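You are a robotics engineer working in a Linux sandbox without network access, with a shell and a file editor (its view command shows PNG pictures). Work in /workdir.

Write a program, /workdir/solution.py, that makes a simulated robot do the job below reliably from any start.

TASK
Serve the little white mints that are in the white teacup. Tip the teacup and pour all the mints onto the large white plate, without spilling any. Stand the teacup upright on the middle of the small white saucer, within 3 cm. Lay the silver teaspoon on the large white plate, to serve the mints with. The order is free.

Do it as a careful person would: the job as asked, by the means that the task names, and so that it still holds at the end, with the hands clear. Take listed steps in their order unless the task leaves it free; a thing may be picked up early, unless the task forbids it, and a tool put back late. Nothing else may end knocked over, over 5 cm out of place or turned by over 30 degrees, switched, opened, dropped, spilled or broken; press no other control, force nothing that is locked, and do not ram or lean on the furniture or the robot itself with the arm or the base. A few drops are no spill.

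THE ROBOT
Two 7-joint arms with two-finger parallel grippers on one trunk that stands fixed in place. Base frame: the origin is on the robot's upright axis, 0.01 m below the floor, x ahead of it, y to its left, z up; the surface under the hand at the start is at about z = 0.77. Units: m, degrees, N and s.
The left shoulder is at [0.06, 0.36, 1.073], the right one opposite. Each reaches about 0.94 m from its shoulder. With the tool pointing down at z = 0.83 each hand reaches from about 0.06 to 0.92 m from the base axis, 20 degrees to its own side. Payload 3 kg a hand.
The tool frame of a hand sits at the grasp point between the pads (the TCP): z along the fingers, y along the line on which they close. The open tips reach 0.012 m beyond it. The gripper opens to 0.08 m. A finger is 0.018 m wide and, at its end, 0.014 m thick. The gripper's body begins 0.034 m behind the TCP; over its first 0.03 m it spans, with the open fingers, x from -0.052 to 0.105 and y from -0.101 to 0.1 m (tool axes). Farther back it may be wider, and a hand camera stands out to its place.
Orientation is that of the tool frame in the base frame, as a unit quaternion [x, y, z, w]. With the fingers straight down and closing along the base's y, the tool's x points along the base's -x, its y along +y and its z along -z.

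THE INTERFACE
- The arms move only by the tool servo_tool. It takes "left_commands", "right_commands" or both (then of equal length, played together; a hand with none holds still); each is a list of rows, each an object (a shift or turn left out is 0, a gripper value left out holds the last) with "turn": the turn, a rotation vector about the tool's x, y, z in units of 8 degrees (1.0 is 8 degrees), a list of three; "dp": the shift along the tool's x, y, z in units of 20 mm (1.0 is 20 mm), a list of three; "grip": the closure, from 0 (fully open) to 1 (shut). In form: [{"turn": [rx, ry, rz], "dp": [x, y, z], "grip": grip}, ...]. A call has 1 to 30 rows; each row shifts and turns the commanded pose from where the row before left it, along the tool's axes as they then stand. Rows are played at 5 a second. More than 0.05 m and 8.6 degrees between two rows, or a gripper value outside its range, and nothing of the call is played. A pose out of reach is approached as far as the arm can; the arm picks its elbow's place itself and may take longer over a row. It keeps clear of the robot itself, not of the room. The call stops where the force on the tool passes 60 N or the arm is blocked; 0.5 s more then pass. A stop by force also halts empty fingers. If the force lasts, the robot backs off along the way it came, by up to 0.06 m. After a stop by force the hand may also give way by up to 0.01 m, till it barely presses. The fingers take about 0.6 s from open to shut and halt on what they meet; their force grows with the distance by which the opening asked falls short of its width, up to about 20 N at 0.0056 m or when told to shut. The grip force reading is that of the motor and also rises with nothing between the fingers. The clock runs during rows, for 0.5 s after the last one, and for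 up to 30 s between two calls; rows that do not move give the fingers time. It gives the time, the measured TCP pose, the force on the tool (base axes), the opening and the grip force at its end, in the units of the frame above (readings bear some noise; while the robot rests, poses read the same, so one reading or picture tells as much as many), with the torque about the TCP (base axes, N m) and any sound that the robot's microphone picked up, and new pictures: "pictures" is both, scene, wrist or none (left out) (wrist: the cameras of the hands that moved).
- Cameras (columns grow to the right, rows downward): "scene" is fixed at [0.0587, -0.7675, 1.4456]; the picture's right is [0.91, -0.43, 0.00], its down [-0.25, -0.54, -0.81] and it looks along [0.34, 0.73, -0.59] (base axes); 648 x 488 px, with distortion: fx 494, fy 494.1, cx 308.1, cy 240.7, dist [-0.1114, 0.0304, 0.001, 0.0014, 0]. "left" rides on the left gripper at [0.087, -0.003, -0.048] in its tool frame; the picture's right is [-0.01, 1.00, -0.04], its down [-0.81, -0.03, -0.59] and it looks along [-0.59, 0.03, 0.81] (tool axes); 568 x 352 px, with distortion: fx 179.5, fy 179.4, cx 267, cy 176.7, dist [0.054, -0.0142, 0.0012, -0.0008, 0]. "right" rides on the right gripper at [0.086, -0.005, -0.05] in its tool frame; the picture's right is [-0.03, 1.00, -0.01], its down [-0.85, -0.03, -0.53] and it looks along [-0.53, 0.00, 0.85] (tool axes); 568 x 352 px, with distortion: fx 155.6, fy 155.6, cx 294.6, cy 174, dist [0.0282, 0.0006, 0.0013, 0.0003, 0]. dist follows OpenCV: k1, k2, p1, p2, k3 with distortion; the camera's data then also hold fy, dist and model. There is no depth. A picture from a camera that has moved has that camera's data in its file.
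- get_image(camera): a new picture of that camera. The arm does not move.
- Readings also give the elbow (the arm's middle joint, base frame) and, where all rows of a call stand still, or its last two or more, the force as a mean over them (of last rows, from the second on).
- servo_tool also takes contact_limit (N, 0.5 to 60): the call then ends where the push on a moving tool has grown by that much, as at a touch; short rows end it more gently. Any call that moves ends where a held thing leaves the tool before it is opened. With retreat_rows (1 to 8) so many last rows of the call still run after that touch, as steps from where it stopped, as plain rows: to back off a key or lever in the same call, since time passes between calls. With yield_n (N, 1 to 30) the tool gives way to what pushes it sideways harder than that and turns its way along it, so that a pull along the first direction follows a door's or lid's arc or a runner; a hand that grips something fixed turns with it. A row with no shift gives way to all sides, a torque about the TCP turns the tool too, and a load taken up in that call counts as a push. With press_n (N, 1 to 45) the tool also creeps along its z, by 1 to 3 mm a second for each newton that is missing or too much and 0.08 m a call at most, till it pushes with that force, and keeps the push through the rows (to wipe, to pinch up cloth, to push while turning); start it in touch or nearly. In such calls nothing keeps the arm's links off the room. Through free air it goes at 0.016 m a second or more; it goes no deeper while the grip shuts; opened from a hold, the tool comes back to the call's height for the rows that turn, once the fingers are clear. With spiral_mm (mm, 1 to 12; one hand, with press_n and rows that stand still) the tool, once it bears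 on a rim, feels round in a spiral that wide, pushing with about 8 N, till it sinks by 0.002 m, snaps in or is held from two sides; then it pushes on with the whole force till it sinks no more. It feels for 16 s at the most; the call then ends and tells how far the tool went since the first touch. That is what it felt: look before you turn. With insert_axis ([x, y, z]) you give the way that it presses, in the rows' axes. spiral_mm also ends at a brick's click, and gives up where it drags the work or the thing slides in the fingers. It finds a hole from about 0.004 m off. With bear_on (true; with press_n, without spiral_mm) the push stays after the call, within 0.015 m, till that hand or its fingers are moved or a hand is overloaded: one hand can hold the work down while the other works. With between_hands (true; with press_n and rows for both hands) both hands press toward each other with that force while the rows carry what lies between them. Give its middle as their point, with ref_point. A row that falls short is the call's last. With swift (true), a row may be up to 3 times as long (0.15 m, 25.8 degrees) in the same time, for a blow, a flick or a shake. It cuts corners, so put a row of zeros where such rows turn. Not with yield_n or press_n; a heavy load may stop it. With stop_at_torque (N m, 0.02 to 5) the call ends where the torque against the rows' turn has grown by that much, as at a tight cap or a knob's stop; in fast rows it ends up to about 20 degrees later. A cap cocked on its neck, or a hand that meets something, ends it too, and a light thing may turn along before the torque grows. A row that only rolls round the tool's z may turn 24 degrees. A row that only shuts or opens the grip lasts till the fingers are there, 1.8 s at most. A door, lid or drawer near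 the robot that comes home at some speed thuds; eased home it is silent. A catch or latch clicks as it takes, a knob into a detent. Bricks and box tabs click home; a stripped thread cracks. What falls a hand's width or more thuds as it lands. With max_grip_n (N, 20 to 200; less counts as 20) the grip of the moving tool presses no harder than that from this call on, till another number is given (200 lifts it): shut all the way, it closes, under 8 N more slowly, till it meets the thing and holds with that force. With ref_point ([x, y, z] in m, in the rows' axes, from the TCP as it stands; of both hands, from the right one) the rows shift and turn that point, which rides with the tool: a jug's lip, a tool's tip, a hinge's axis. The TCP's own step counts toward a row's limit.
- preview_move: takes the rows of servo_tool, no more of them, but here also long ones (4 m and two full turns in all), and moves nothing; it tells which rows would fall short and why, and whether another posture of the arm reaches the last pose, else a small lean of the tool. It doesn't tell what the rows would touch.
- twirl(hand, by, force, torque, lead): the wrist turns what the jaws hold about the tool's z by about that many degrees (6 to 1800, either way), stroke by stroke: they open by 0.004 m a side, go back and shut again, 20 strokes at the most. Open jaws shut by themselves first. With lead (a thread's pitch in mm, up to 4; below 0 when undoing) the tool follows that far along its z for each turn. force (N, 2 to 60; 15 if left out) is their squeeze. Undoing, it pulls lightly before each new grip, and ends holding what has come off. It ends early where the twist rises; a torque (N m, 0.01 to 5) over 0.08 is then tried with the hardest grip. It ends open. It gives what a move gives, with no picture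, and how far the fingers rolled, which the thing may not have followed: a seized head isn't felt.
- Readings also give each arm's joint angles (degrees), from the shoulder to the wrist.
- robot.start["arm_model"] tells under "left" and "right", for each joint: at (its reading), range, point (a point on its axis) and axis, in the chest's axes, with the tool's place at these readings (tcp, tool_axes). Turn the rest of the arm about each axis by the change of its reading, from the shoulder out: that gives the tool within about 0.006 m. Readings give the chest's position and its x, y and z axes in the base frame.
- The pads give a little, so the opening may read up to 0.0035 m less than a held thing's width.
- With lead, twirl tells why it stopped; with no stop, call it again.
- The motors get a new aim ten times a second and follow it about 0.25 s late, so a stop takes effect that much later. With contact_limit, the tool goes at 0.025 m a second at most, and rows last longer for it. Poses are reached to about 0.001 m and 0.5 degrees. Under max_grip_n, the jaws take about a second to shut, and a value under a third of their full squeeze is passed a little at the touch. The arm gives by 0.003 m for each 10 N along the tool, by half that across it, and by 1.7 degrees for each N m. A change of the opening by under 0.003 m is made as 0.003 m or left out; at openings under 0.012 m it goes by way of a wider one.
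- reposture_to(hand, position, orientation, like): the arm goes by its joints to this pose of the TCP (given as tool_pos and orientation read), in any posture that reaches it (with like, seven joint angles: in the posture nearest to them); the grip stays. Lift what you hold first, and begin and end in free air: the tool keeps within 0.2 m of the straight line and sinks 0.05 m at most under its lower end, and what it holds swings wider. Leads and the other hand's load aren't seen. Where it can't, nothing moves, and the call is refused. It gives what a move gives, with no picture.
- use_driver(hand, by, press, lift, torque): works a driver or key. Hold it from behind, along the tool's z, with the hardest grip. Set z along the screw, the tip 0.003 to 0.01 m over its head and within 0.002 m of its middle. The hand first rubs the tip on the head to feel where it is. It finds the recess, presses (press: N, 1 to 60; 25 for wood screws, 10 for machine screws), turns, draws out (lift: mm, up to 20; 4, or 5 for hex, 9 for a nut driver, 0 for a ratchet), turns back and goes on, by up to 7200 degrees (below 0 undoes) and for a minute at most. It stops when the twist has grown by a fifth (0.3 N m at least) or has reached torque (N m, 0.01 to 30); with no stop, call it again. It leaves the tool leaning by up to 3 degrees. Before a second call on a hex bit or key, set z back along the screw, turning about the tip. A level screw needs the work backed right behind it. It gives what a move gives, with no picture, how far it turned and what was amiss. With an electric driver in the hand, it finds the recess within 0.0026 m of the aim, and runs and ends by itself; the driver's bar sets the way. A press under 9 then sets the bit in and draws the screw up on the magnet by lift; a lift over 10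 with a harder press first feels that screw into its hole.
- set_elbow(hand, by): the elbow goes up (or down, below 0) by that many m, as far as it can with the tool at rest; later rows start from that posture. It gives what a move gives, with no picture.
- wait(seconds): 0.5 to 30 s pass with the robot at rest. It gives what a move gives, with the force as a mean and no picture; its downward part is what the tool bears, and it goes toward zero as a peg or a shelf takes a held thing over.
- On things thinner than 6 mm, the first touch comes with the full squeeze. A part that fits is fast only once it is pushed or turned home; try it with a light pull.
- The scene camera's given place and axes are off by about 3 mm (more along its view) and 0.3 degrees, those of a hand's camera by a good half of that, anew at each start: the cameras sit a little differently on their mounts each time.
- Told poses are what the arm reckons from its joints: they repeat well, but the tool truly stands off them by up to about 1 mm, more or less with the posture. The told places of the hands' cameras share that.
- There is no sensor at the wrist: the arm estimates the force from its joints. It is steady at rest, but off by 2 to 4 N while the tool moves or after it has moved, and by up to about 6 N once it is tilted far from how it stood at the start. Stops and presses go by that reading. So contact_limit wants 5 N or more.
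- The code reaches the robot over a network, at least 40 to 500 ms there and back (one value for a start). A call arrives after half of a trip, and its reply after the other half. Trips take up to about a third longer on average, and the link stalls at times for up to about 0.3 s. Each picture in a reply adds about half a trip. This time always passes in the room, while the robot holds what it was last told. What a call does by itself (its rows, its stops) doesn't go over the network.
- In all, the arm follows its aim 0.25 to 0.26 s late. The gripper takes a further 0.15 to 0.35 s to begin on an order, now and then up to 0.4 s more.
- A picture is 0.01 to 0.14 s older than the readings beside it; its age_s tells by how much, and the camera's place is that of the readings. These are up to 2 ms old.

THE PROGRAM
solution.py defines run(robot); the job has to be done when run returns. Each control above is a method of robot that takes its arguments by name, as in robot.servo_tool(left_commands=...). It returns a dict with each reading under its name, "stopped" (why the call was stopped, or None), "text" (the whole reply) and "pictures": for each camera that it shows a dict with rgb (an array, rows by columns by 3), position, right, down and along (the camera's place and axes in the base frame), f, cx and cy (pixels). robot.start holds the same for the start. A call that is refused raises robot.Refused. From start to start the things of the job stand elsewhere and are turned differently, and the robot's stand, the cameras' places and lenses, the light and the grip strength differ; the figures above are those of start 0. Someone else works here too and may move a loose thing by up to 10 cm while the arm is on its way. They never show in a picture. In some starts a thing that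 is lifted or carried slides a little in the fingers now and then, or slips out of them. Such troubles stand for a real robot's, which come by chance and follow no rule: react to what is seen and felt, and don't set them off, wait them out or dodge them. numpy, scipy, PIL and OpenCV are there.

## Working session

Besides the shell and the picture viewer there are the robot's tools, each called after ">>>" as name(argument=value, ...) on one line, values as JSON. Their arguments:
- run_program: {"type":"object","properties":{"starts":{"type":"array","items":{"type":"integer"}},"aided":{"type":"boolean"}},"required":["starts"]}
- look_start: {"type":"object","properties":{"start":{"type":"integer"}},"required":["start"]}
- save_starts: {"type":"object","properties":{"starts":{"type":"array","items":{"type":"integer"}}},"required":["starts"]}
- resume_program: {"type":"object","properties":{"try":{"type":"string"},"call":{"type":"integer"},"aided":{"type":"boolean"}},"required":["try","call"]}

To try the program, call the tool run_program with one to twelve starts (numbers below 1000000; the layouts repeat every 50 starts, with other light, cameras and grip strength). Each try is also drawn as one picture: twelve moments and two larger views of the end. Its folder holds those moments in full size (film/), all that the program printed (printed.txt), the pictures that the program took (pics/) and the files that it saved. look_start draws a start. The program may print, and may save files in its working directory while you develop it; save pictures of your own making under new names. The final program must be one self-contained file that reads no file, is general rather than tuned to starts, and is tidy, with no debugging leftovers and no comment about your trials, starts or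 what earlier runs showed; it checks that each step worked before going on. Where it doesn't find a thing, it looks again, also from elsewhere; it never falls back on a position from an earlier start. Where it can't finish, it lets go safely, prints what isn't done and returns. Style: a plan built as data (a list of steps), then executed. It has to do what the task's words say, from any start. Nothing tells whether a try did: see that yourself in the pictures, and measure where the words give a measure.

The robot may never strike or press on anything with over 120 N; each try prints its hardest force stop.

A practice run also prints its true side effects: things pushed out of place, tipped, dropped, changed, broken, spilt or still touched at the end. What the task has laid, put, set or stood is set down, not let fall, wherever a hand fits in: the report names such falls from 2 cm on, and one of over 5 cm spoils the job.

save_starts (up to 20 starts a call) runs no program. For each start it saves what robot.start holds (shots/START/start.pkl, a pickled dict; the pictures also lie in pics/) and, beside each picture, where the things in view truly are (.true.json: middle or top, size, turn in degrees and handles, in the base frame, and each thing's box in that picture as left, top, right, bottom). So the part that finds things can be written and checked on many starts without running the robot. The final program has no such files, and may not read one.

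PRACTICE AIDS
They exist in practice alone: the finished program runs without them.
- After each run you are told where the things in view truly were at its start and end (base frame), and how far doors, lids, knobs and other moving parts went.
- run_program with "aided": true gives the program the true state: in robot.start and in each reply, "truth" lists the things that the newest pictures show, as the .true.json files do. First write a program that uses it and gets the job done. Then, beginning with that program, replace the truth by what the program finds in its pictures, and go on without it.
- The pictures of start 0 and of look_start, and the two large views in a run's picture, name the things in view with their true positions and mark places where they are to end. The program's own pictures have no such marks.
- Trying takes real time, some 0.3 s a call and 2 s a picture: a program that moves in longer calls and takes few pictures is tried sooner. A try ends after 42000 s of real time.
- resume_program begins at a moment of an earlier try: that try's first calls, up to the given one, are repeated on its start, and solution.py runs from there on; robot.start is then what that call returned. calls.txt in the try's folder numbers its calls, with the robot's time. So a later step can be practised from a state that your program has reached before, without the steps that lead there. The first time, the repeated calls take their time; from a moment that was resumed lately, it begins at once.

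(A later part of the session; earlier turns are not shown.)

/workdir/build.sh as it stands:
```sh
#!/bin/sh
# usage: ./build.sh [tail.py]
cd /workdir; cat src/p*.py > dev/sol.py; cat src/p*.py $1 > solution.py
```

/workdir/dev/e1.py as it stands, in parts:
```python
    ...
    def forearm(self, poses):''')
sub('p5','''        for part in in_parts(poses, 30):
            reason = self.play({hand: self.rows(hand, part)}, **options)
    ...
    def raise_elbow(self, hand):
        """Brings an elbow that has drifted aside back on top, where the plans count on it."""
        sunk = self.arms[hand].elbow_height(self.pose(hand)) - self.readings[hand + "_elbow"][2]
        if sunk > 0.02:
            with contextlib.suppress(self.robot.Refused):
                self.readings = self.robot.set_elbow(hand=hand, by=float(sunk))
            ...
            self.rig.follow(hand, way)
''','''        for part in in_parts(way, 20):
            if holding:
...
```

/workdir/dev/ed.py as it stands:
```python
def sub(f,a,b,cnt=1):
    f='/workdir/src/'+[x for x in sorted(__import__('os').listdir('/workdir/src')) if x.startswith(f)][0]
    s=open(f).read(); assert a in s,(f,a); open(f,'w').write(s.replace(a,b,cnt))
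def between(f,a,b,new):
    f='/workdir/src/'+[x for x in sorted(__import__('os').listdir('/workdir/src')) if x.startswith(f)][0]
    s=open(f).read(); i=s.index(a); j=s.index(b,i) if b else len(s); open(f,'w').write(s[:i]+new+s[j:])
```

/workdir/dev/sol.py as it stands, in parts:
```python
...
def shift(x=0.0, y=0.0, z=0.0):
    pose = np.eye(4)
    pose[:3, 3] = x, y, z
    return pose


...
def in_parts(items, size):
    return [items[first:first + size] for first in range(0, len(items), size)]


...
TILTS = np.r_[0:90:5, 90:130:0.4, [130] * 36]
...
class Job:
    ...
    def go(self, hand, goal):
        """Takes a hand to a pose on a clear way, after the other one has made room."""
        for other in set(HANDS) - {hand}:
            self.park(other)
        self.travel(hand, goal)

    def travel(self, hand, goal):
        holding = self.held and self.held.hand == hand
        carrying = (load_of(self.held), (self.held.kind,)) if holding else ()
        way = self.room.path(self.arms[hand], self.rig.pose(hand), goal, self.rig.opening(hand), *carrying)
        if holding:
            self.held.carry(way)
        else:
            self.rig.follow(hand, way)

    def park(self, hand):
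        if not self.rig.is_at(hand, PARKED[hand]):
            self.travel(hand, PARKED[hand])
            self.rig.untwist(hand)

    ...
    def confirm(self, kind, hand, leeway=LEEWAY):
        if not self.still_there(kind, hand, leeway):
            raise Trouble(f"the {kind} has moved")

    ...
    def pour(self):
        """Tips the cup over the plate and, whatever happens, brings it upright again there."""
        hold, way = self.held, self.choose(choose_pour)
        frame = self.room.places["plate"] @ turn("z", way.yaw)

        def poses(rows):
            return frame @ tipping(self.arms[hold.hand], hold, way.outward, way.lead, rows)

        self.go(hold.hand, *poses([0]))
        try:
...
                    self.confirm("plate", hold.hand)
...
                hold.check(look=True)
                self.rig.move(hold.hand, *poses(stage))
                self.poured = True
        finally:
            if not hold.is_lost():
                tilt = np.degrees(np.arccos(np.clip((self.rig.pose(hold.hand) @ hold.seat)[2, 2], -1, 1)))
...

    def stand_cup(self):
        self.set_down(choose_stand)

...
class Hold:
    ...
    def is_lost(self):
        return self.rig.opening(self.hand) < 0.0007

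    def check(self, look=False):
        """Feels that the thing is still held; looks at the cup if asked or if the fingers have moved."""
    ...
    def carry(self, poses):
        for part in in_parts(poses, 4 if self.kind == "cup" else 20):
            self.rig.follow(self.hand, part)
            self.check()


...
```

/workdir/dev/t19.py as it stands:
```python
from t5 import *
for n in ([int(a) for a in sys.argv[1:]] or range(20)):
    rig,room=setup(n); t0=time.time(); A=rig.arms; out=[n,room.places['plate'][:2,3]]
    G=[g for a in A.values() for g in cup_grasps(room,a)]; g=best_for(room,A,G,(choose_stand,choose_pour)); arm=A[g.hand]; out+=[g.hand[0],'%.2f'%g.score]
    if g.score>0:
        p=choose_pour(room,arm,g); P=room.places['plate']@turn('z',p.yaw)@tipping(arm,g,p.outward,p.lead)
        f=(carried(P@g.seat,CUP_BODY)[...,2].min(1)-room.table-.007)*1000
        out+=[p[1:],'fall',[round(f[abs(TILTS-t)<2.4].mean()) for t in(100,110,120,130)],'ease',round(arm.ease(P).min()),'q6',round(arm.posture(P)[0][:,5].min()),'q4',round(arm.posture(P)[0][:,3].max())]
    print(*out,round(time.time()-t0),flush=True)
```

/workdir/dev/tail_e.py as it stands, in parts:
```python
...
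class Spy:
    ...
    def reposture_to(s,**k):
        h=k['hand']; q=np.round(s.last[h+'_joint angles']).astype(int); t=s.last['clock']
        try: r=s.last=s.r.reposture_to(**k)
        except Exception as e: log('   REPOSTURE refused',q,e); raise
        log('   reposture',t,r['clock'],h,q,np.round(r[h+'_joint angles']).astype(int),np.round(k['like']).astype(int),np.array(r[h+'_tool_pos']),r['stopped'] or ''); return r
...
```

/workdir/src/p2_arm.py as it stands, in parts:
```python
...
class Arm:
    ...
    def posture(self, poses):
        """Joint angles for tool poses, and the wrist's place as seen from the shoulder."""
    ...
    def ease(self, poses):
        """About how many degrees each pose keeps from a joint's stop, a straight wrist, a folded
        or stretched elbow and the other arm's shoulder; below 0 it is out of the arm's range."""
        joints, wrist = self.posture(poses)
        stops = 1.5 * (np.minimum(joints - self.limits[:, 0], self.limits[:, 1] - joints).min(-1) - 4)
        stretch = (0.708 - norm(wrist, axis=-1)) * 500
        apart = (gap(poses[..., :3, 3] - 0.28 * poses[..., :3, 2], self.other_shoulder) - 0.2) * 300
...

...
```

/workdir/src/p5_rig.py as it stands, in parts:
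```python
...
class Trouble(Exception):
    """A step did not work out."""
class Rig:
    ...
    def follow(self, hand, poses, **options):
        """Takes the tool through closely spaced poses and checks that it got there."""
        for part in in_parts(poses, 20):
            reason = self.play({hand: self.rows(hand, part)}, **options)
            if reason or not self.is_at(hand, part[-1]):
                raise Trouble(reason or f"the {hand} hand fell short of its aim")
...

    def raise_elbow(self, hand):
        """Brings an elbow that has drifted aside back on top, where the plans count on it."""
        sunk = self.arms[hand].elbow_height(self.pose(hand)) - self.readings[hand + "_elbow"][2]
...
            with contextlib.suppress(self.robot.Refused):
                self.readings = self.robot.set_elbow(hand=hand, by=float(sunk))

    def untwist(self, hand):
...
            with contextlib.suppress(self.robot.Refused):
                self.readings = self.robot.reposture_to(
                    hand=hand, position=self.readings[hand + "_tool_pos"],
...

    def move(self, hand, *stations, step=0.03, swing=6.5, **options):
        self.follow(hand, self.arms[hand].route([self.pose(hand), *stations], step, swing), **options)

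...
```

```bash
cd /workdir/dev && python - <<'EOF'
from ed import *
sub('p2','joints[..., 5] - 10], 0)','0.7 * (joints[..., 5] - 10)], 0)')
sub('p5','if sunk > 0.02:','if sunk > 0.014:')
between('p5','    def untwist','    def move(','''    def untwist(self, hand):
        """In free air: undoes a twist that the arm has gathered."""
        like = self.arms[hand].posture(self.pose(hand))[0]
        if abs(like - self.readings[hand + "_joint angles"])[2:].max() > 25:
            with contextlib.suppress(self.robot.Refused):
                self.readings = self.robot.reposture_to(
                    hand=hand, position=self.readings[hand + "_tool_pos"],
                    orientation=self.readings[hand + "_orientation"], like=like.tolist())

''')
sub('p5','''                raise Trouble(reason or f"the {hand} hand fell short of its aim")
''','''                raise Trouble(reason or f"the {hand} hand fell short of its aim")
            self.raise_elbow(hand)
''')
sub('p5','for part in in_parts(poses, 30):','for part in in_parts(poses, 20):')
between('p8','        for part in in_parts(way, 20):','    def park(','''        if holding:
            self.held.carry(way)
        else:
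            self.rig.follow(hand, way)

''')
between('p8','        self.go(hold.hand, *poses([0]))','    def stand_cup','''        self.go(hold.hand, *poses([0]))
        try:
            for tilt in TILTS[TILTS < 90]:
                hold.carry(poses(TILTS == tilt))
                if tilt in (40, 70):
                    self.confirm("plate", hold.hand)
            for stage in in_parts(np.nonzero(TILTS >= 90)[0], 14):
                hold.check(look=True)
                self.rig.move(hold.hand, *poses(stage))
                self.poured = True
        finally:
            if not hold.is_lost():
                tilt = np.degrees(np.arccos(np.clip((self.rig.pose(hold.hand) @ hold.seat)[2, 2], -1, 1)))
                for pose in (self.rig.pose(hold.hand), *poses(TILTS <= min(tilt, 90))[::-1]):
                    self.rig.move(hold.hand, shift(z=0.012) @ pose, step=0.01, swing=5)

''')
sub('p8','4 if self.kind == "cup" else 30','4 if self.kind == "cup" else 20')
EOF
cd .. && ./build.sh dev/tail_e.py && cd dev && python t19.py 5 6 11 16 | sed -E 's/fall \[[^]]*\]//'
```

```text
5 [ 0.46 -0.21] r 0.46 (90, 0, 0)  ease 15 q6 35 q4 144 7
6 [ 0.49 -0.18] l 0.07 (190, 315, 0.04)  ease 9 q6 23 q4 118 7
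11 [ 0.46 -0.52] r 0.62 (120, 225, 0.08)  ease 9 q6 23 q4 149 5
16 [ 0.32 -0.26] r 0.18 (90, 270, 0.12)  ease 3 q6 30 q4 156 5
```

```bash
cd /workdir && ls && cat build.sh && wc -l src/* && cat dev/rep.sh
```

```text
build.sh
data
dev
pics
runs
shots
solution.py
src
start0
tmp
#!/bin/sh
# usage: ./build.sh [tail.py]
cd /workdir; cat src/p*.py > dev/sol.py; cat src/p*.py $1 > solution.py
  105 src/p1_geometry.py
  131 src/p2_arm.py
  152 src/p3_vision.py
  199 src/p4_things.py
  105 src/p5_rig.py
  133 src/p6_room.py
  185 src/p7_choices.py
  371 src/p8_job.py
 1381 total
#!/bin/sh
for r in /workdir/runs/$1*; do echo "${r##*/} elbow:$(grep -c 'elbow ' $r/log.txt)"; grep -E '!! [TN]|MOVED|HELD|best_for|ELBOW|REPOST|Error' $r/log.txt | grep -v -E 'HELD.*teacup.*tilt [0-5] planned [01] op 0.00' | sed -E 's/Trying to [^:]*://; s/ +/ /g; s/array//; s/[(),\x27]//g' | cut -c1-140; done
```

```bash
cd /workdir && cat src/p1_geometry.py src/p2_arm.py src/p3_vision.py
```

```text
"""Serve the mints: pour them from the teacup onto the plate, stand the cup on the
saucer and lay the teaspoon on the plate.

Poses are 4 x 4 matrices in the base frame; lengths are in m and angles in degrees.
"""
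import contextlib
import functools
import itertools
from collections import namedtuple

import cv2
import numpy as np
from numpy.linalg import inv, norm
from scipy import ndimage, optimize
from scipy.spatial.transform import Rotation


# ---------------------------------------------------------------- geometry

def unit(v):
    return v / np.maximum(norm(v, axis=-1, keepdims=True), 1e-9)


def dot(a, b):
    return (a * b).sum(-1)


def wrap(angle):
    return (angle + 180) % 360 - 180


def heading(angle):
    """Level unit vector(s) at this bearing."""
    a = np.radians(angle)
    return np.stack([np.cos(a), np.sin(a), np.zeros_like(a)], -1)


def bearing(v):
    return np.degrees(np.arctan2(v[..., 1], v[..., 0]))


def gap(a, b):
    """Distance between places as seen from above."""
    return norm(np.asarray(a)[..., :2] - np.asarray(b)[..., :2], axis=-1)


def shift(x=0.0, y=0.0, z=0.0):
    pose = np.eye(4)
    pose[:3, 3] = x, y, z
    return pose


def turn(axis, angle):
    i, j = {"x": (1, 2), "y": (2, 0), "z": (0, 1)}[axis]
    c, s, _ = heading(angle)
    pose = np.eye(4)
    pose[[i, i, j, j], [i, j, i, j]] = c, -s, s, c
    return pose


def pose_of(place, rotation):
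    pose = shift(*place)
    pose[:3, :3] = rotation.as_matrix()
    return pose


def at_height(poses, z):
    poses = np.array(poses)
    poses[..., 2, 3] = z
    return poses


def raised(poses, *rises):
    """Each pose at several heights above itself."""
    return np.stack([shift(z=rise) @ poses for rise in rises], -3)


def carried(poses, points):
    """Where points that ride with a pose (or with each of many poses) lie."""
    return points @ np.swapaxes(poses[..., :3, :3], -1, -2) + poses[..., None, :3, 3]


def angle_between(a, b):
    return np.degrees(Rotation.from_matrix(a[:3, :3].T @ b[:3, :3]).magnitude())


def box(xs, ys, zs, spacing=1.0):
    """Points on the faces of a box."""
    ticks = [np.linspace(a, b, int(np.ceil(abs(b - a) / spacing)) + 1) for a, b in (xs, ys, zs)]
    points = np.stack(np.meshgrid(*ticks, indexing="ij"), -1)
    outer = np.ones(points.shape[:3], bool)
    outer[1:-1, 1:-1, 1:-1] = False
    return points[outer]


def in_parts(items, size):
    return [items[first:first + size] for first in range(0, len(items), size)]


def lathe(profile, count=24):
    """Points on circles about z, one circle for each (radius, z)."""
    around = heading(np.arange(count) * 360 / count)
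    return np.vstack([around * radius + [0, 0, z] for radius, z in profile])


# ---------------------------------------------------------------- the arm and its hand

HANDS = ("left", "right")
DOWN = turn("y", 180)
UPPER_ARM, FOREARM, ELBOW_OFFSET, WRIST_OFFSET, TOOL_LENGTH = 0.316, 0.384, 0.0825, 0.088, 0.207
FULL_OPENING, FINGERTIP, FOREARM_RADIUS = 0.08, 0.012, 0.06

HAND_BODY = np.vstack([
    box((-0.019, 0.019), (-0.102, 0.102), (-0.06, -0.034), 0.013),
    box((-0.027, 0.027), (-0.102, 0.102), (-0.11, -0.075), 0.03),
    box((-0.054, -0.03), (-0.018, 0.018), (-0.08, -0.041), 0.02),      # block on the back
    box((-0.03, 0.03), (0.05, 0.095), (-0.15, -0.11), 0.03),           # tab on the wrist
    lathe([(0.045, -z) for z in np.arange(0.105, 0.3, 0.032)], 12),    # wrist
])
PALM = box((-0.022, 0.022), (-0.105, 0.105), (-0.05, -0.032))
CAMERA_BODY = box((-0.016, 0.016), (-0.014, 0.014), (-0.028, 0.0), 0.016)


def finger_blocks(opening):
    """Corners of the pad and of the shank of both fingers."""
    y = opening / 2
    pad = box((-0.01, 0.01), (y, y + 0.014), (-0.007, FINGERTIP))
    shank = np.vstack([box((-0.011, 0.011), (y + 0.002, y + 0.015), (-0.004, -0.004)),
                       box((-0.013, 0.013), (y + 0.005, y + 0.029), (-0.035, -0.035))])
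    return [block * [1, side, 1] for side in (1, -1) for block in (pad, shank)]


class Arm:
    """The kinematics of one arm with its elbow on top, and the shape of its hand."""

    def __init__(self, name, start, tool, picture):
        model = start["arm_model"][name]
        self.name = name
        self.inward = -1 if name == "left" else 1
        self.shoulder = np.add(start["chest position"], model["point"][0])
        self.other_shoulder = self.shoulder * [1, -1, 1]
        self.limits = np.array(model["range"], float)
        camera = shift(*picture["position"])
        camera[:3, :3] = Rotation.from_matrix(
            np.transpose([picture["right"], picture["down"], picture["along"]])).as_matrix()
        self.camera = inv(tool) @ camera
        self.body = np.vstack([HAND_BODY, carried(self.camera, CAMERA_BODY)])

    def bearing_to(self, place):
        return bearing(np.asarray(place)[..., :2] - self.shoulder[:2])

    def posture(self, poses):
        """Joint angles for tool poses, and the wrist's place as seen from the shoulder."""
        along = poses[..., :3, 2]
        flange = poses[..., :3, 3] - TOOL_LENGTH * along - self.shoulder
        upper, fore = np.hypot(UPPER_ARM, ELBOW_OFFSET), np.hypot(FOREARM, ELBOW_OFFSET)
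        wrist = flange - WRIST_OFFSET * heading(bearing(flange))
        for _ in range(16):
            span = norm(wrist, axis=-1)
            rise = np.arcsin(wrist[..., 2] / span)
            at_wrist = np.arccos(np.clip((span**2 + fore**2 - upper**2) / (2 * span * fore), -1, 1))
            pitch = rise - at_wrist - np.arctan2(ELBOW_OFFSET, FOREARM)
            forearm = heading(bearing(wrist)) * np.cos(pitch)[..., None]
            forearm[..., 2] = np.sin(pitch)
            offset = unit(forearm - along * dot(forearm, along)[..., None])
            wrist = (wrist + flange - WRIST_OFFSET * offset) / 2
        at_shoulder = np.arccos(np.clip((span**2 + upper**2 - fore**2) / (2 * span * upper), -1, 1))
        lift = rise + at_shoulder + np.arctan2(ELBOW_OFFSET, UPPER_ARM)
        elbow_axis, wrist_axis = heading(bearing(wrist) + 90), unit(np.cross(forearm, along))

        def twist(a, b, axis):
            return self.inward * np.degrees(np.arctan2(dot(np.cross(a, b), axis), dot(a, b)))

        middle = self.limits[6].mean()
        joints = [self.inward * bearing(wrist), 90 - np.degrees(lift), np.zeros_like(span),
                  np.degrees(lift - pitch), twist(elbow_axis, wrist_axis, forearm),
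                  np.degrees(np.arccos(np.clip(dot(forearm, along), -1, 1))),
                  wrap(twist(wrist_axis, poses[..., :3, 1], along) - middle) + middle]
        return np.stack(joints, -1), wrist

    def ease(self, poses):
        """About how many degrees each pose keeps from a joint's stop, a straight wrist, a folded
        or stretched elbow and the other arm's shoulder; below 0 it is out of the arm's range."""
        joints, wrist = self.posture(poses)
        stops = 1.5 * (np.minimum(joints - self.limits[:, 0], self.limits[:, 1] - joints).min(-1) - 4)
        stretch = (0.708 - norm(wrist, axis=-1)) * 500
        apart = (gap(poses[..., :3, 3] - 0.28 * poses[..., :3, 2], self.other_shoulder) - 0.2) * 300
        return np.min([stops, stretch, apart, 159 - joints[..., 3], 0.7 * (joints[..., 5] - 10)], 0)

    def elbow_height(self, pose):
        cos, sin, _ = heading(self.posture(pose)[0][1])
        return self.shoulder[2] + UPPER_ARM * cos - ELBOW_OFFSET * sin

    def forearm(self, poses):
        """The middles of balls that cover the wrist and the forearm."""
        joints, wrist = self.posture(poses)
        pitch = np.radians(90 - joints[..., 1] - joints[..., 3])[..., None]
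        along = heading(bearing(wrist)) * np.cos(pitch) + [0, 0, 1] * np.sin(pitch)
        return np.stack([self.shoulder + wrist - back * along + aside * heading(bearing(wrist) + 90)
                         for back in (0, 0.07, 0.14) for aside in (-0.05, 0, 0.05)], -2)

    def unwind(self, pose):
        """A pose as place, yaw and lean, with the yaw counted as the last joint has to turn."""
        along = pose[:3, 2]
        lean = unit(np.cross([0, 0, -1], along)) * np.arccos(np.clip(-along[2], -1, 1))
        yaw = bearing(Rotation.from_rotvec(-lean).apply(pose[:3, 1])) - 90
        joints, _ = self.posture(pose)
        by_joints = self.inward * (joints[0] - joints[6])
        yaw = by_joints + wrap(yaw - by_joints)
        return np.r_[pose[:3, 3], yaw, np.degrees(lean @ turn("z", yaw)[:3, :3])]

    def route(self, stations, step=0.035, swing=7.5):
        """Poses in small steps from the first station through all the others."""
        marks = [self.unwind(pose) for pose in stations]
        poses = []
        for a, b in zip(marks, marks[1:]):
            count = max(norm((b - a)[:3]) / step, norm((b - a)[3:]) / swing, 1)
            for mark in np.linspace(a, b, int(np.ceil(count)) + 1)[1:]:
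                lean = pose_of((0, 0, 0), Rotation.from_rotvec(mark[4:], degrees=True))
                poses.append(shift(*mark[:3]) @ turn("z", mark[3]) @ lean @ DOWN)
        return np.array(poses)

    def looking_from(self, eye):
        """The tool pose that has the camera look down from this place, or from the nearest
        one in reach. Far out, the hand is turned round so that the camera leads."""
        wanted = max(gap(eye, self.shoulder), 0.3)
        yaw, tilts = (90, (-10, -20, -30, 0)) if wanted > 0.6 else (-90, (5, 12, 20, 28))
        for distance in np.arange(wanted, 0.29, -0.01):
            for tilt in tilts:
                pose = (shift(*self.shoulder[:2], eye[2]) @ turn("z", self.bearing_to(eye)) @ shift(distance)
                        @ turn("y", -tilt) @ turn("z", yaw) @ DOWN @ inv(self.camera))
                if self.ease(pose) > 12:
                    return pose
        return pose


# ---------------------------------------------------------------- pictures

def blur(image, sigma):
    return cv2.GaussianBlur(image, (0, 0), sigma)


def doubled(angle):
    """A direction (in radians) as a vector that is the same for both of its senses."""
    return np.stack([np.cos(2 * angle), np.sin(2 * angle)], -1).astype(np.float32)


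class Grid:
    """A level raster; rows run along x and columns along y."""

    def __init__(self, low, high, step=0.002):
        self.low, self.step = np.array(low[:2], float), step
        self.shape = tuple(int(n) for n in np.ceil((np.array(high[:2]) - self.low) / step))
        self.places = self.low + np.moveaxis(np.indices(self.shape), 0, -1) * step

    @classmethod
    def around(cls, place, reach, step=0.002):
        return cls(np.array(place[:2]) - reach, np.array(place[:2]) + reach, step)

    def cells(self, places):
        return np.round((places[..., :2] - self.low) / self.step).clip(-1, self.shape).astype(np.int16)

    def peaks(self, score, apart, least):
        """The places and scores of the local bests, the best one first."""
        tops = (score == ndimage.maximum_filter(score, int(2 * apart / self.step))) & (score > least)
        return [(self.places[tops][i], score[tops][i]) for i in np.argsort(-score[tops])]


class View:
    """A picture freed of its distortion, with its edges; `hidden` lists solids to mask out."""

    def __init__(self, picture, hidden=(), zoom=1.5):
        self.eye = np.array(picture["position"], float)
        self.axes = np.array([picture["right"], picture["down"], picture["along"]], float)
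        lens = np.array([[picture["f"], 0, picture["cx"]],
                         [0, picture.get("fy", picture["f"]), picture["cy"]], [0, 0, 1]])
        self.lens = np.diag([zoom, zoom, 1]) @ lens
        rows, columns = picture["rgb"].shape[:2]
        u, v = cv2.initUndistortRectifyMap(lens, np.array(picture.get("dist", [0] * 5), float), None, self.lens,
                                           (int(columns * zoom), int(rows * zoom)), cv2.CV_32FC1)
        rgb = cv2.remap(blur(np.float32(picture["rgb"]), 0.45 / zoom), u, v, cv2.INTER_CUBIC,
                        borderMode=cv2.BORDER_REPLICATE)
        light = np.log(rgb.clip(0, 255) + np.float32(20))
        self.grey = light.mean(2)
        self.valid = ((u > 1) & (v > 1) & (u < columns - 2) & (v < rows - 2)).astype(np.uint8)
        for points in hidden:
            cv2.fillConvexPoly(self.valid, cv2.convexHull(self.project(points).astype(np.int32)), 0)
        self.edges, self.level_edges = self.find_edges(light)

    def find_edges(self, light):
        """Thin edges of brightness or colour: with their directions in the picture, and with
        those they would have as level lines. A third layer says how much each pixel counts."""
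        layers = np.dstack([blur(self.grey, 1.0), 1.4 * blur(light[..., 0] - light[..., 2], 1.6),
                            2 * blur(light[..., 1] - self.grey, 1.6)])
        du, dv = cv2.Sobel(layers, cv2.CV_32F, 1, 0) / 8, cv2.Sobel(layers, cv2.CV_32F, 0, 1) / 8
        a, b = (du * du - dv * dv).sum(2), (2 * du * dv).sum(2)
        slope, angle = np.sqrt(np.hypot(a, b)), np.arctan2(b, a) / 2
        du, dv = np.cos(angle), np.sin(angle)
        v, u = np.indices(slope.shape, np.float32)
        beside = np.maximum(*(cv2.remap(slope, u + k * du, v + k * dv, cv2.INTER_LINEAR) for k in (-1, 1)))
        grain = max(3.5 * np.median(slope), 0.008)
        strength = ((slope >= beside) * self.valid * slope**2 / (slope**2 + grain**2))[..., None]
        x, y = (u - self.lens[0, 2]) / self.lens[0, 0], (v - self.lens[1, 2]) / self.lens[1, 1]
        across = np.radians(bearing(np.dstack([du, dv, -du * x - dv * y]) @ self.axes))
        weight = self.valid * self.steepness(np.dstack([x, y, np.ones_like(x)]) @ self.axes)
        level = 2.8 * blur(strength * doubled(across), 1.2) * weight[..., None]
        return (np.dstack([2.8 * blur(strength * doubled(angle), 1.2), self.valid]).astype(np.float32),
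                np.dstack([level, weight]).astype(np.float32))

    @staticmethod
    def steepness(rays):
        """Rays from above count in full, grazing ones hardly."""
        return np.clip((-unit(rays)[..., 2] - 0.5) / 0.35, 0.02, 1)

    def project(self, points):
        seen = (points - self.eye) @ (self.lens @ self.axes).T
        return np.where(seen[..., 2:] > 0.005, seen[..., :2] / np.maximum(seen[..., 2:], 0.005), -99)

    def sample(self, image, points):
        pixels = self.project(points).astype(np.float32).reshape(-1, points.shape[-2], 2)
        return cv2.remap(image, pixels, None, cv2.INTER_LINEAR).reshape(*points.shape[:-1], -1)

    def onto(self, image, grid, z):
        """The image as it would lie on a level plane."""
        corner = np.r_[grid.low, z] - self.eye
        mapping = self.lens @ self.axes @ np.c_[[0, grid.step, 0], [grid.step, 0, 0], corner]
        return cv2.warpPerspective(image, mapping, grid.shape[::-1],
                                   flags=cv2.INTER_LINEAR | cv2.WARP_INVERSE_MAP)


def level_edges(views, grid, z, doubt=1.0):
    """The edges on which the views agree for a level plane. `doubt` damps what few views see."""
    total = sum(view.onto(view.level_edges, grid, z) for view in views)
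    return total[..., :2] / (total[..., 2:] + doubt)


def ring(radius, z=0.0, count=72):
    """An outline is a pair: points, and points a little further along it."""
    angles = np.arange(count) * 360 / count
    return np.array([radius * heading(angles + ahead) + [0, 0, z] for ahead in (0, 0.5)])


def line(a, b, count):
    points = np.linspace(a, b, count)
    return np.array([points, points + 0.01 * np.subtract(b, a)])


def correlate(edges, grid, outline):
    """How well a level outline matches the edges, for each place of its origin."""
    half = int(np.abs(outline[0, :, :2]).max() / grid.step) + 4
    kernel = np.zeros((2 * half + 1, 2 * half + 1, 2), np.float32)
    cells = np.round(outline[0, :, :2] / grid.step).astype(int) + half
    np.add.at(kernel, tuple(cells.T), -doubled(np.radians(bearing(outline[1] - outline[0]))) / len(cells))
    kernel = blur(kernel, 0.6)
    return sum(cv2.filter2D(edges[..., k], -1, kernel[..., k], borderType=cv2.BORDER_CONSTANT) for k in (0, 1))


def silhouette(view, points, count=60):
    """The outline that a convex solid shows to a view."""
    pixels = view.project(points).astype(np.float32)
    corners = cv2.convexHull(pixels, returnPoints=False)[:, 0]
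    corners = np.r_[corners, corners[0]]
    lengths = np.r_[0, np.cumsum(norm(np.diff(pixels[corners], axis=0), axis=1))]
    marks = (np.arange(count) + [[0], [0.1]]) * lengths[-1] / count
    return np.stack([np.interp(marks, lengths, values) for values in points[corners].T], -1)


def support(views, outline, from_above=True):
    """How well the views' edges bear out an outline in space: about 0 if not, up to 1."""
    agreed = counted = 0
    for view in views:
        pixels = view.project(outline)
        found = view.sample(view.edges, outline[0])
        weight = view.steepness(outline[0] - view.eye) if from_above else 1
        agreed -= dot(weight, dot(found[..., :2], doubled(np.radians(bearing(pixels[1] - pixels[0])))))
        counted += dot(weight, found[..., 2])
    return agreed / np.maximum(counted, outline.shape[-2] / 2)


def refine(score, guess, steps):
    """The values near a guess with the best score, and that score."""
    guess, steps = np.array(guess, float), np.array(steps)
    best = optimize.minimize(
        lambda k: -score(*(guess + k * steps)), np.zeros(len(steps)), method="Nelder-Mead",
        options={"initial_simplex": np.eye(len(steps) + 1)[:, 1:], "xatol": 0.05, "fatol": 1e-3})
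    return guess + best.x * steps, -best.fun
```

```bash
cd /workdir && cat src/p4_things.py src/p5_rig.py
```

```text
# ---------------------------------------------------------------- the things on the table

TABLE = Grid((0.16, -0.74), (1.08, 0.62))
TABLE_HEIGHTS = np.arange(0.735, 0.795, 0.003)

# Round things: the circles (radius, height) by which each is known, and its solid shape.
ROUND_THINGS = {
    "plate": ([(0.1, 0.019)], [(0.1, 0.02)]),
    "saucer": ([(0.0745, 0.019)], [(0.075, 0.02)]),
    "cup": ([(0.0415, 0.062), (0.0415, 0.062), (0.0415, 0.033)], [(0.043, 0.062)]),
    "mug": ([(0.037, 0.093), (0.037, 0.093), (0.037, 0.002)], [(0.04, 0.096)]),
    "tumbler": ([(0.0385, 0.09), (0.0385, 0.09), (0.0355, 0.002)], [(0.04, 0.094)]),
    "timer": ([(0.028, 0.006), (0.0175, 0.021), (0.0265, 0.116)], [(0.029, 0.13)]),
    "sugar bowl": ([(0.046, 0.03), (0.0385, 0.066), (0.0085, 0.087)],
                   [(0.045, 0.052), (0.04, 0.07), (0.028, 0.08), (0.01, 0.095)]),
    "teapot": ([(0.0715, 0.052), (0.061, 0.099), (0.043, 0.114)],
               [(0.071, 0.085), (0.06, 0.11), (0.044, 0.13), (0.012, 0.15)]),
}
SIZES = (0.95, 0.975, 1.0, 1.025, 1.05)
DISHES = ("plate", "saucer")
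CUP_PROFILE = [(0.0205, 0.0), (0.029, 0.012), (0.036, 0.022), (0.0402, 0.034), (0.043, 0.062)]
CUP_RADIUS, CUP_HEIGHT = CUP_PROFILE[-1]
CUP_BODY = lathe(CUP_PROFILE)
CUP_HANDLE = np.array([(0.047, 0, 0.054), (0.056, 0, 0.054), (0.065, 0, 0.045), (0.065, 0, 0.032),
                       (0.053, 0, 0.023)])
PLATE_FLOOR, DISH_RIM = 0.007, 0.02
LEVELS = (0, PLATE_FLOOR)    # a thing stands on the table or in a dish
LEEWAY = 0.011    # a thing that seems this far off may not have moved at all

# The spoon lies along x with its bowl ahead. Stem: (x, half width, height).
SPOON_STEM = np.array([(-0.069, 0.0035, 0.003), (-0.04, 0.004, 0.005), (0.018, 0.0022, 0.013)])
SPOON_BOWL = ring(1.0, count=40) * [0.023, 0.0145, 0] + [0.046, 0, 0.012]
SPOON_SIDES = np.hstack([line(a * [1, side, 1], b * [1, side, 1], int((b - a)[0] / 0.003))
                         for a, b in zip(SPOON_STEM, SPOON_STEM[1:]) for side in (1, -1)])
SPOON_OUTLINE = np.hstack([SPOON_SIDES, SPOON_BOWL])


class Scan:
    """What a set of views shows on one part of the table."""

    def __init__(self, views, grid, table, doubt=1.0):
        self.views, self.grid, self.table, self.doubt = views, grid, table, doubt
        self.layers = {}

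    def edges(self, height):
        if height not in self.layers:
            self.layers[height] = level_edges(self.views, self.grid, self.table + height, self.doubt)
        return self.layers[height]

    def match(self, kind, size=1.0):
        return np.mean([correlate(self.edges(z), self.grid, ring(radius * size, count=200))
                        for radius, z in ROUND_THINGS[kind][0]], 0)

    def round_things(self):
        """(kind, place, size, score) of the round things, the clearest first."""
        guesses = []
        for kind, size in itertools.product(ROUND_THINGS, SIZES):
            score = self.match(kind, size) * (1 - 3 * abs(size - 1))
            least = 0.1 if kind == "teapot" else 0.14
            guesses += [(kind, place, size, value) for place, value in self.grid.peaks(score, 0.03, least)]
        found = []
        for kind, place, size, score in sorted(guesses, key=lambda guess: -guess[3]):
            if all(gap(place, other[1]) > 0.85 * (radius_of(kind) + radius_of(other[0]))
                   or "cup" in (kind, other[0]) and {kind, other[0]} & {"plate", "saucer"} for other in found):
                found.append((kind, place, size, score))
        return found

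    def spoon(self):
        """The pose of the likeliest spoon, and its score."""
        edges = self.edges(0.008)
        busy = blur(norm(edges, axis=-1), 2)
        beyond = np.hstack([line((-0.11, side, 0), (-0.08, side, 0), 12) for side in (0.0035, -0.0035)])
        found = []
        for yaw in range(0, 360, 4):
            stem, bowl, tail = (np.maximum(correlate(edges, self.grid, carried(turn("z", yaw), outline)), 0)
                                for outline in (SPOON_SIDES, SPOON_BOWL, beyond))
            flanks = sum(np.roll(busy, -np.round(point[:2] / self.grid.step).astype(int), (0, 1))
                         for point in carried(turn("z", yaw), box((-0.05, -0.01), (-0.017, 0.017), (0, 0))))
            score = np.sqrt(stem * bowl) - tail / 4 - flanks / 8
            place = self.grid.places.reshape(-1, 2)[score.argmax()]
            found.append((shift(*place, self.table) @ turn("z", yaw), score.max()))
        return max(found, key=lambda spoon: spoon[1])

    def heights(self):
        """The top of whatever stands on each place, where at least three of the views put
        one of their edges there."""
        levels = np.arange(0, 0.16, 0.004)
        volume = np.zeros((len(levels), *self.grid.shape, 2), np.float16)
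        for layer, z in zip(volume, levels):
            layer[:] = blur(level_edges(self.views, self.grid, self.table + z, 2.0), 0.7)
        votes = np.zeros(volume.shape[:3], np.uint8)
        for view in self.views:
            v, u = np.nonzero(norm(view.level_edges[..., :2], axis=-1) > 0.3)
            rays = np.c_[u, v, np.ones(len(u))] @ inv(view.lens @ view.axes).T
            cells = np.stack([self.grid.cells(view.eye + rays / rays[:, 2:] * (self.table + z - view.eye[2]))
                              for z in levels], 1)
            inside = ((cells >= 0) & (cells < self.grid.shape)).all((1, 2))
            cells, own = cells[inside], unit(view.level_edges[v[inside], u[inside], :2])
            score = dot(volume[np.arange(len(levels)), cells[..., 0], cells[..., 1]], own[:, None])
            best = score.argmax(1)
            rival = np.where(abs(np.arange(len(levels)) - best[:, None]) > 3, score, 0).max(1)
            sure = np.nonzero(score.max(1) > np.maximum(0.16, 1.25 * rival))[0]
            hits = np.zeros_like(votes)
            hits[(best[sure], *cells[sure, best[sure]].T)] = 1
            votes += ndimage.maximum_filter(hits, (2, 2, 2))
        return ((votes >= 3) * levels[:, None, None].astype(np.float32)).max(0)


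def radius_of(kind):
    return ROUND_THINGS[kind][1][0][0]


def fit_rim(views, kind, place, table, size=1.0):
    """The middle of a round thing's foot, its size against the catalogue's, and the score."""
    radius, height = ROUND_THINGS[kind][0][0]
    widths = (-0.0014, 0.0014) if kind == "cup" else (0,)

    def score(x, y, z, r):
        return support(views, np.hstack([ring(r + width, height, 48) for width in widths]) + [x, y, z])

    (x, y, z, r), value = refine(score, (*place[:2], table, radius * size), (0.0015, 0.0015, 0.002, 0.001))
    return np.array([x, y, z]), r / radius, value


def fit_spoon(views, pose):
    """The spoon's pose, refined, and the score."""
    def placed(x, y, yaw):
        return pose @ shift(x, y) @ turn("z", yaw)

    best, score = refine(lambda *values: support(views, carried(placed(*values), SPOON_OUTLINE)),
                         (0, 0, 0), (0.002, 0.0015, 2))
    return placed(*best), score


def handle_bearing(views, foot):
    """Which way the cup's handle points."""
    sides = np.hstack([line(a + [0, side, 0], b + [0, side, 0], 5)
                       for a, b in zip(CUP_HANDLE, CUP_HANDLE[1:]) for side in (0.005, -0.005)])
    bearings = np.arange(-180, 180, 2)
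    scores = [support(views, carried(shift(*foot) @ turn("z", b), sides)) for b in bearings]
    return bearings[np.argmax(scores)]


def find(kind, scans):
    """The pose of one of the job's things in the scan that shows it best, or None if none does."""
    if kind == "spoon":
        pose, score = max((scan.spoon() for scan in scans), key=lambda found: found[1])
        return fit_spoon(scans[0].views, pose)[0] if score > 0.19 else None
    scores = np.array([np.max([scan.match(kind, size) for size in SIZES], 0) for scan in scans])
    if scores.max() < 0.22:
        return None
    level, *cell = np.unravel_index(scores.argmax(), scores.shape)
    scan = scans[level]
    foot = fit_rim(scan.views, kind, scan.grid.places[tuple(cell)], scan.table)[0]
    return shift(*foot) @ turn("z", handle_bearing(scan.views, foot) if kind == "cup" else 0)


def offset_seen(view, kind, pose):
    """How far from its pose a close view shows a thing; None if the view has the place but not the thing."""
    if kind == "cup":
        outline = silhouette(view, carried(pose, CUP_BODY))
    else:
        outline = carried(pose, SPOON_OUTLINE if kind == "spoon" else ring(*ROUND_THINGS[kind][0][0]))
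    if view.sample(view.valid, outline[0]).mean() < 0.3:
        return np.zeros(3)
    steps = np.arange(-0.111, 0.112, 0.003) if kind in DISHES else np.arange(-0.04, 0.041, 0.002)
    offsets = np.array(list(itertools.product(steps, steps, (-0.0045, -0.0015, 0.0015, 0.0045))))
    scores = np.concatenate([support([view], outline[:, None] + some[:, None], from_above=False)
                             for some in in_parts(offsets, 2000)])
    scores[gap(offsets, (0, 0)) > LEEWAY] *= 0.8
    return offsets[scores.argmax()] if scores.max() > 0.22 else None


def fit_cup(view, pose_for, spans):
    """The values within their spans whose pose of the cup a close view bears out best, and the score."""
    def misfit(values):
        return -support([view], silhouette(view, carried(pose_for(*values), CUP_BODY)), from_above=False)

    fit = optimize.differential_evolution(misfit, spans, maxiter=50, seed=0, polish=False)
    return fit.x, -fit.fun


def find_mints(views, middle, radius):
    """The places of the small bright spots that the views show within a circle."""
    grid, spots, width = Grid.around(middle, radius + 0.012, 0.001), [], 2.6
    for view in views:
        light = view.onto(view.grey, grid, middle[2])
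        xx, xy, yy = (ndimage.gaussian_filter(light - light.mean(), width, order) * width**2
                      for order in ((2, 0), (1, 1), (0, 2)))
        spots.append(-(xx + yy) / 2 - np.hypot((xx - yy) / 2, xy))
    peaks = grid.peaks(np.mean(spots, 0) * (gap(grid.places, middle) < radius), 0.004, 0.018)
    return np.reshape([place for place, _ in peaks], (-1, 2))


def table_height(views):
    """The height at which the rims of the two dishes come out sharpest."""
    return max(TABLE_HEIGHTS, key=lambda z: sum(map(np.max, map(Scan(views, TABLE, z).match, DISHES))))


# ---------------------------------------------------------------- the robot

class Trouble(Exception):
    """A step did not work out."""


class Rig:
    """Moves the hands through absolute poses and takes pictures."""

    def __init__(self, robot):
        self.robot = robot
        self.readings = robot.start
        self.arms = {name: Arm(name, robot.start, self.pose(name), robot.start["pictures"][name])
                     for name in HANDS}

    def pose(self, hand):
        return pose_of(self.readings[hand + "_tool_pos"],
                       Rotation.from_quat(self.readings[hand + "_orientation"]))

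    def opening(self, hand):
        return self.readings[hand + "_opening"]

    def is_at(self, hand, pose):
        now = self.pose(hand)
        return norm(now[:3, 3] - pose[:3, 3]) < 0.008 and angle_between(now, pose) < 3

    def rows(self, hand, poses):
        rows, before = [], self.pose(hand)
        for pose in poses:
            step = inv(before) @ pose
            rows.append({"dp": (step[:3, 3] / 0.02).tolist(),
                         "turn": (Rotation.from_matrix(step[:3, :3]).as_rotvec(degrees=True) / 8).tolist()})
            before = pose
        return rows

    def play(self, rows_by_hand, **options):
        """Plays rows for one or both hands; tells why they were stopped, if they were."""
        count = max(map(len, rows_by_hand.values()))
        for first in range(0, count, 30):
            commands = {hand + "_commands": (rows + [{}] * (count - len(rows)))[first:first + 30]
                        for hand, rows in rows_by_hand.items()}
            self.readings = self.robot.servo_tool(**commands, **options)
            if self.readings["stopped"]:
                break
        return self.readings["stopped"]

    def follow(self, hand, poses, **options):
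        """Takes the tool through closely spaced poses and checks that it got there."""
        for part in in_parts(poses, 20):
            reason = self.play({hand: self.rows(hand, part)}, **options)
            if reason or not self.is_at(hand, part[-1]):
                raise Trouble(reason or f"the {hand} hand fell short of its aim")
            self.raise_elbow(hand)

    def raise_elbow(self, hand):
        """Brings an elbow that has drifted aside back on top, where the plans count on it."""
        sunk = self.arms[hand].elbow_height(self.pose(hand)) - self.readings[hand + "_elbow"][2]
        if sunk > 0.014:
            with contextlib.suppress(self.robot.Refused):
                self.readings = self.robot.set_elbow(hand=hand, by=float(sunk))

    def untwist(self, hand):
        """In free air: undoes a twist that the arm has gathered."""
        like = self.arms[hand].posture(self.pose(hand))[0]
        if abs(like - self.readings[hand + "_joint angles"])[2:].max() > 25:
            with contextlib.suppress(self.robot.Refused):
                self.readings = self.robot.reposture_to(
                    hand=hand, position=self.readings[hand + "_tool_pos"],
                    orientation=self.readings[hand + "_orientation"], like=like.tolist())

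    def move(self, hand, *stations, step=0.03, swing=6.5, **options):
        self.follow(hand, self.arms[hand].route([self.pose(hand), *stations], step, swing), **options)

    def lift(self, hand, by, step=0.01):
        self.move(hand, shift(z=by) @ self.pose(hand), step=step)

    def feel_down(self, hand, pose):
        """Goes slowly toward a pose; tells whether a touch stopped the tool on the way."""
        way = self.arms[hand].route([self.pose(hand), pose], step=0.0015)
        return bool(self.play({hand: self.rows(hand, way)}, contact_limit=6))

    def lower(self, hand, pose, slack):
        """Lowers the tool to a pose, or to a touch within `slack` above it; tells whether it touched."""
        for _ in range(3):
            touched = self.feel_down(hand, pose)
            if self.pose(hand)[2, 3] < pose[2, 3] + slack:
                return touched
        raise Trouble("something is in the way under the hand")

    def touch_down(self, hand, pose, slack):
        """Lowers the tool until it bears on something, within `slack` of the pose's height."""
        if not self.lower(hand, shift(z=-slack) @ pose, 2 * slack):
            raise Trouble("nothing was felt under the hand")

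    def grip(self, hand, opening, by_way_of=()):
        if abs(self.opening(hand) - opening) > 0.002:
            self.play({hand: [{"grip": 1 - min(width / FULL_OPENING, 1)} for width in (*by_way_of, *[opening] * 3)]})

    def view(self, hand, load=None, **options):
        """A new view from a hand's camera, without the hand itself and the points of its load."""
        solids = [PALM, *finger_blocks(self.opening(hand)), *([] if load is None else [load])]
        picture = self.robot.get_image(camera=hand)["pictures"][hand]
        return View(picture, [carried(self.pose(hand), points) for points in solids], **options)
```

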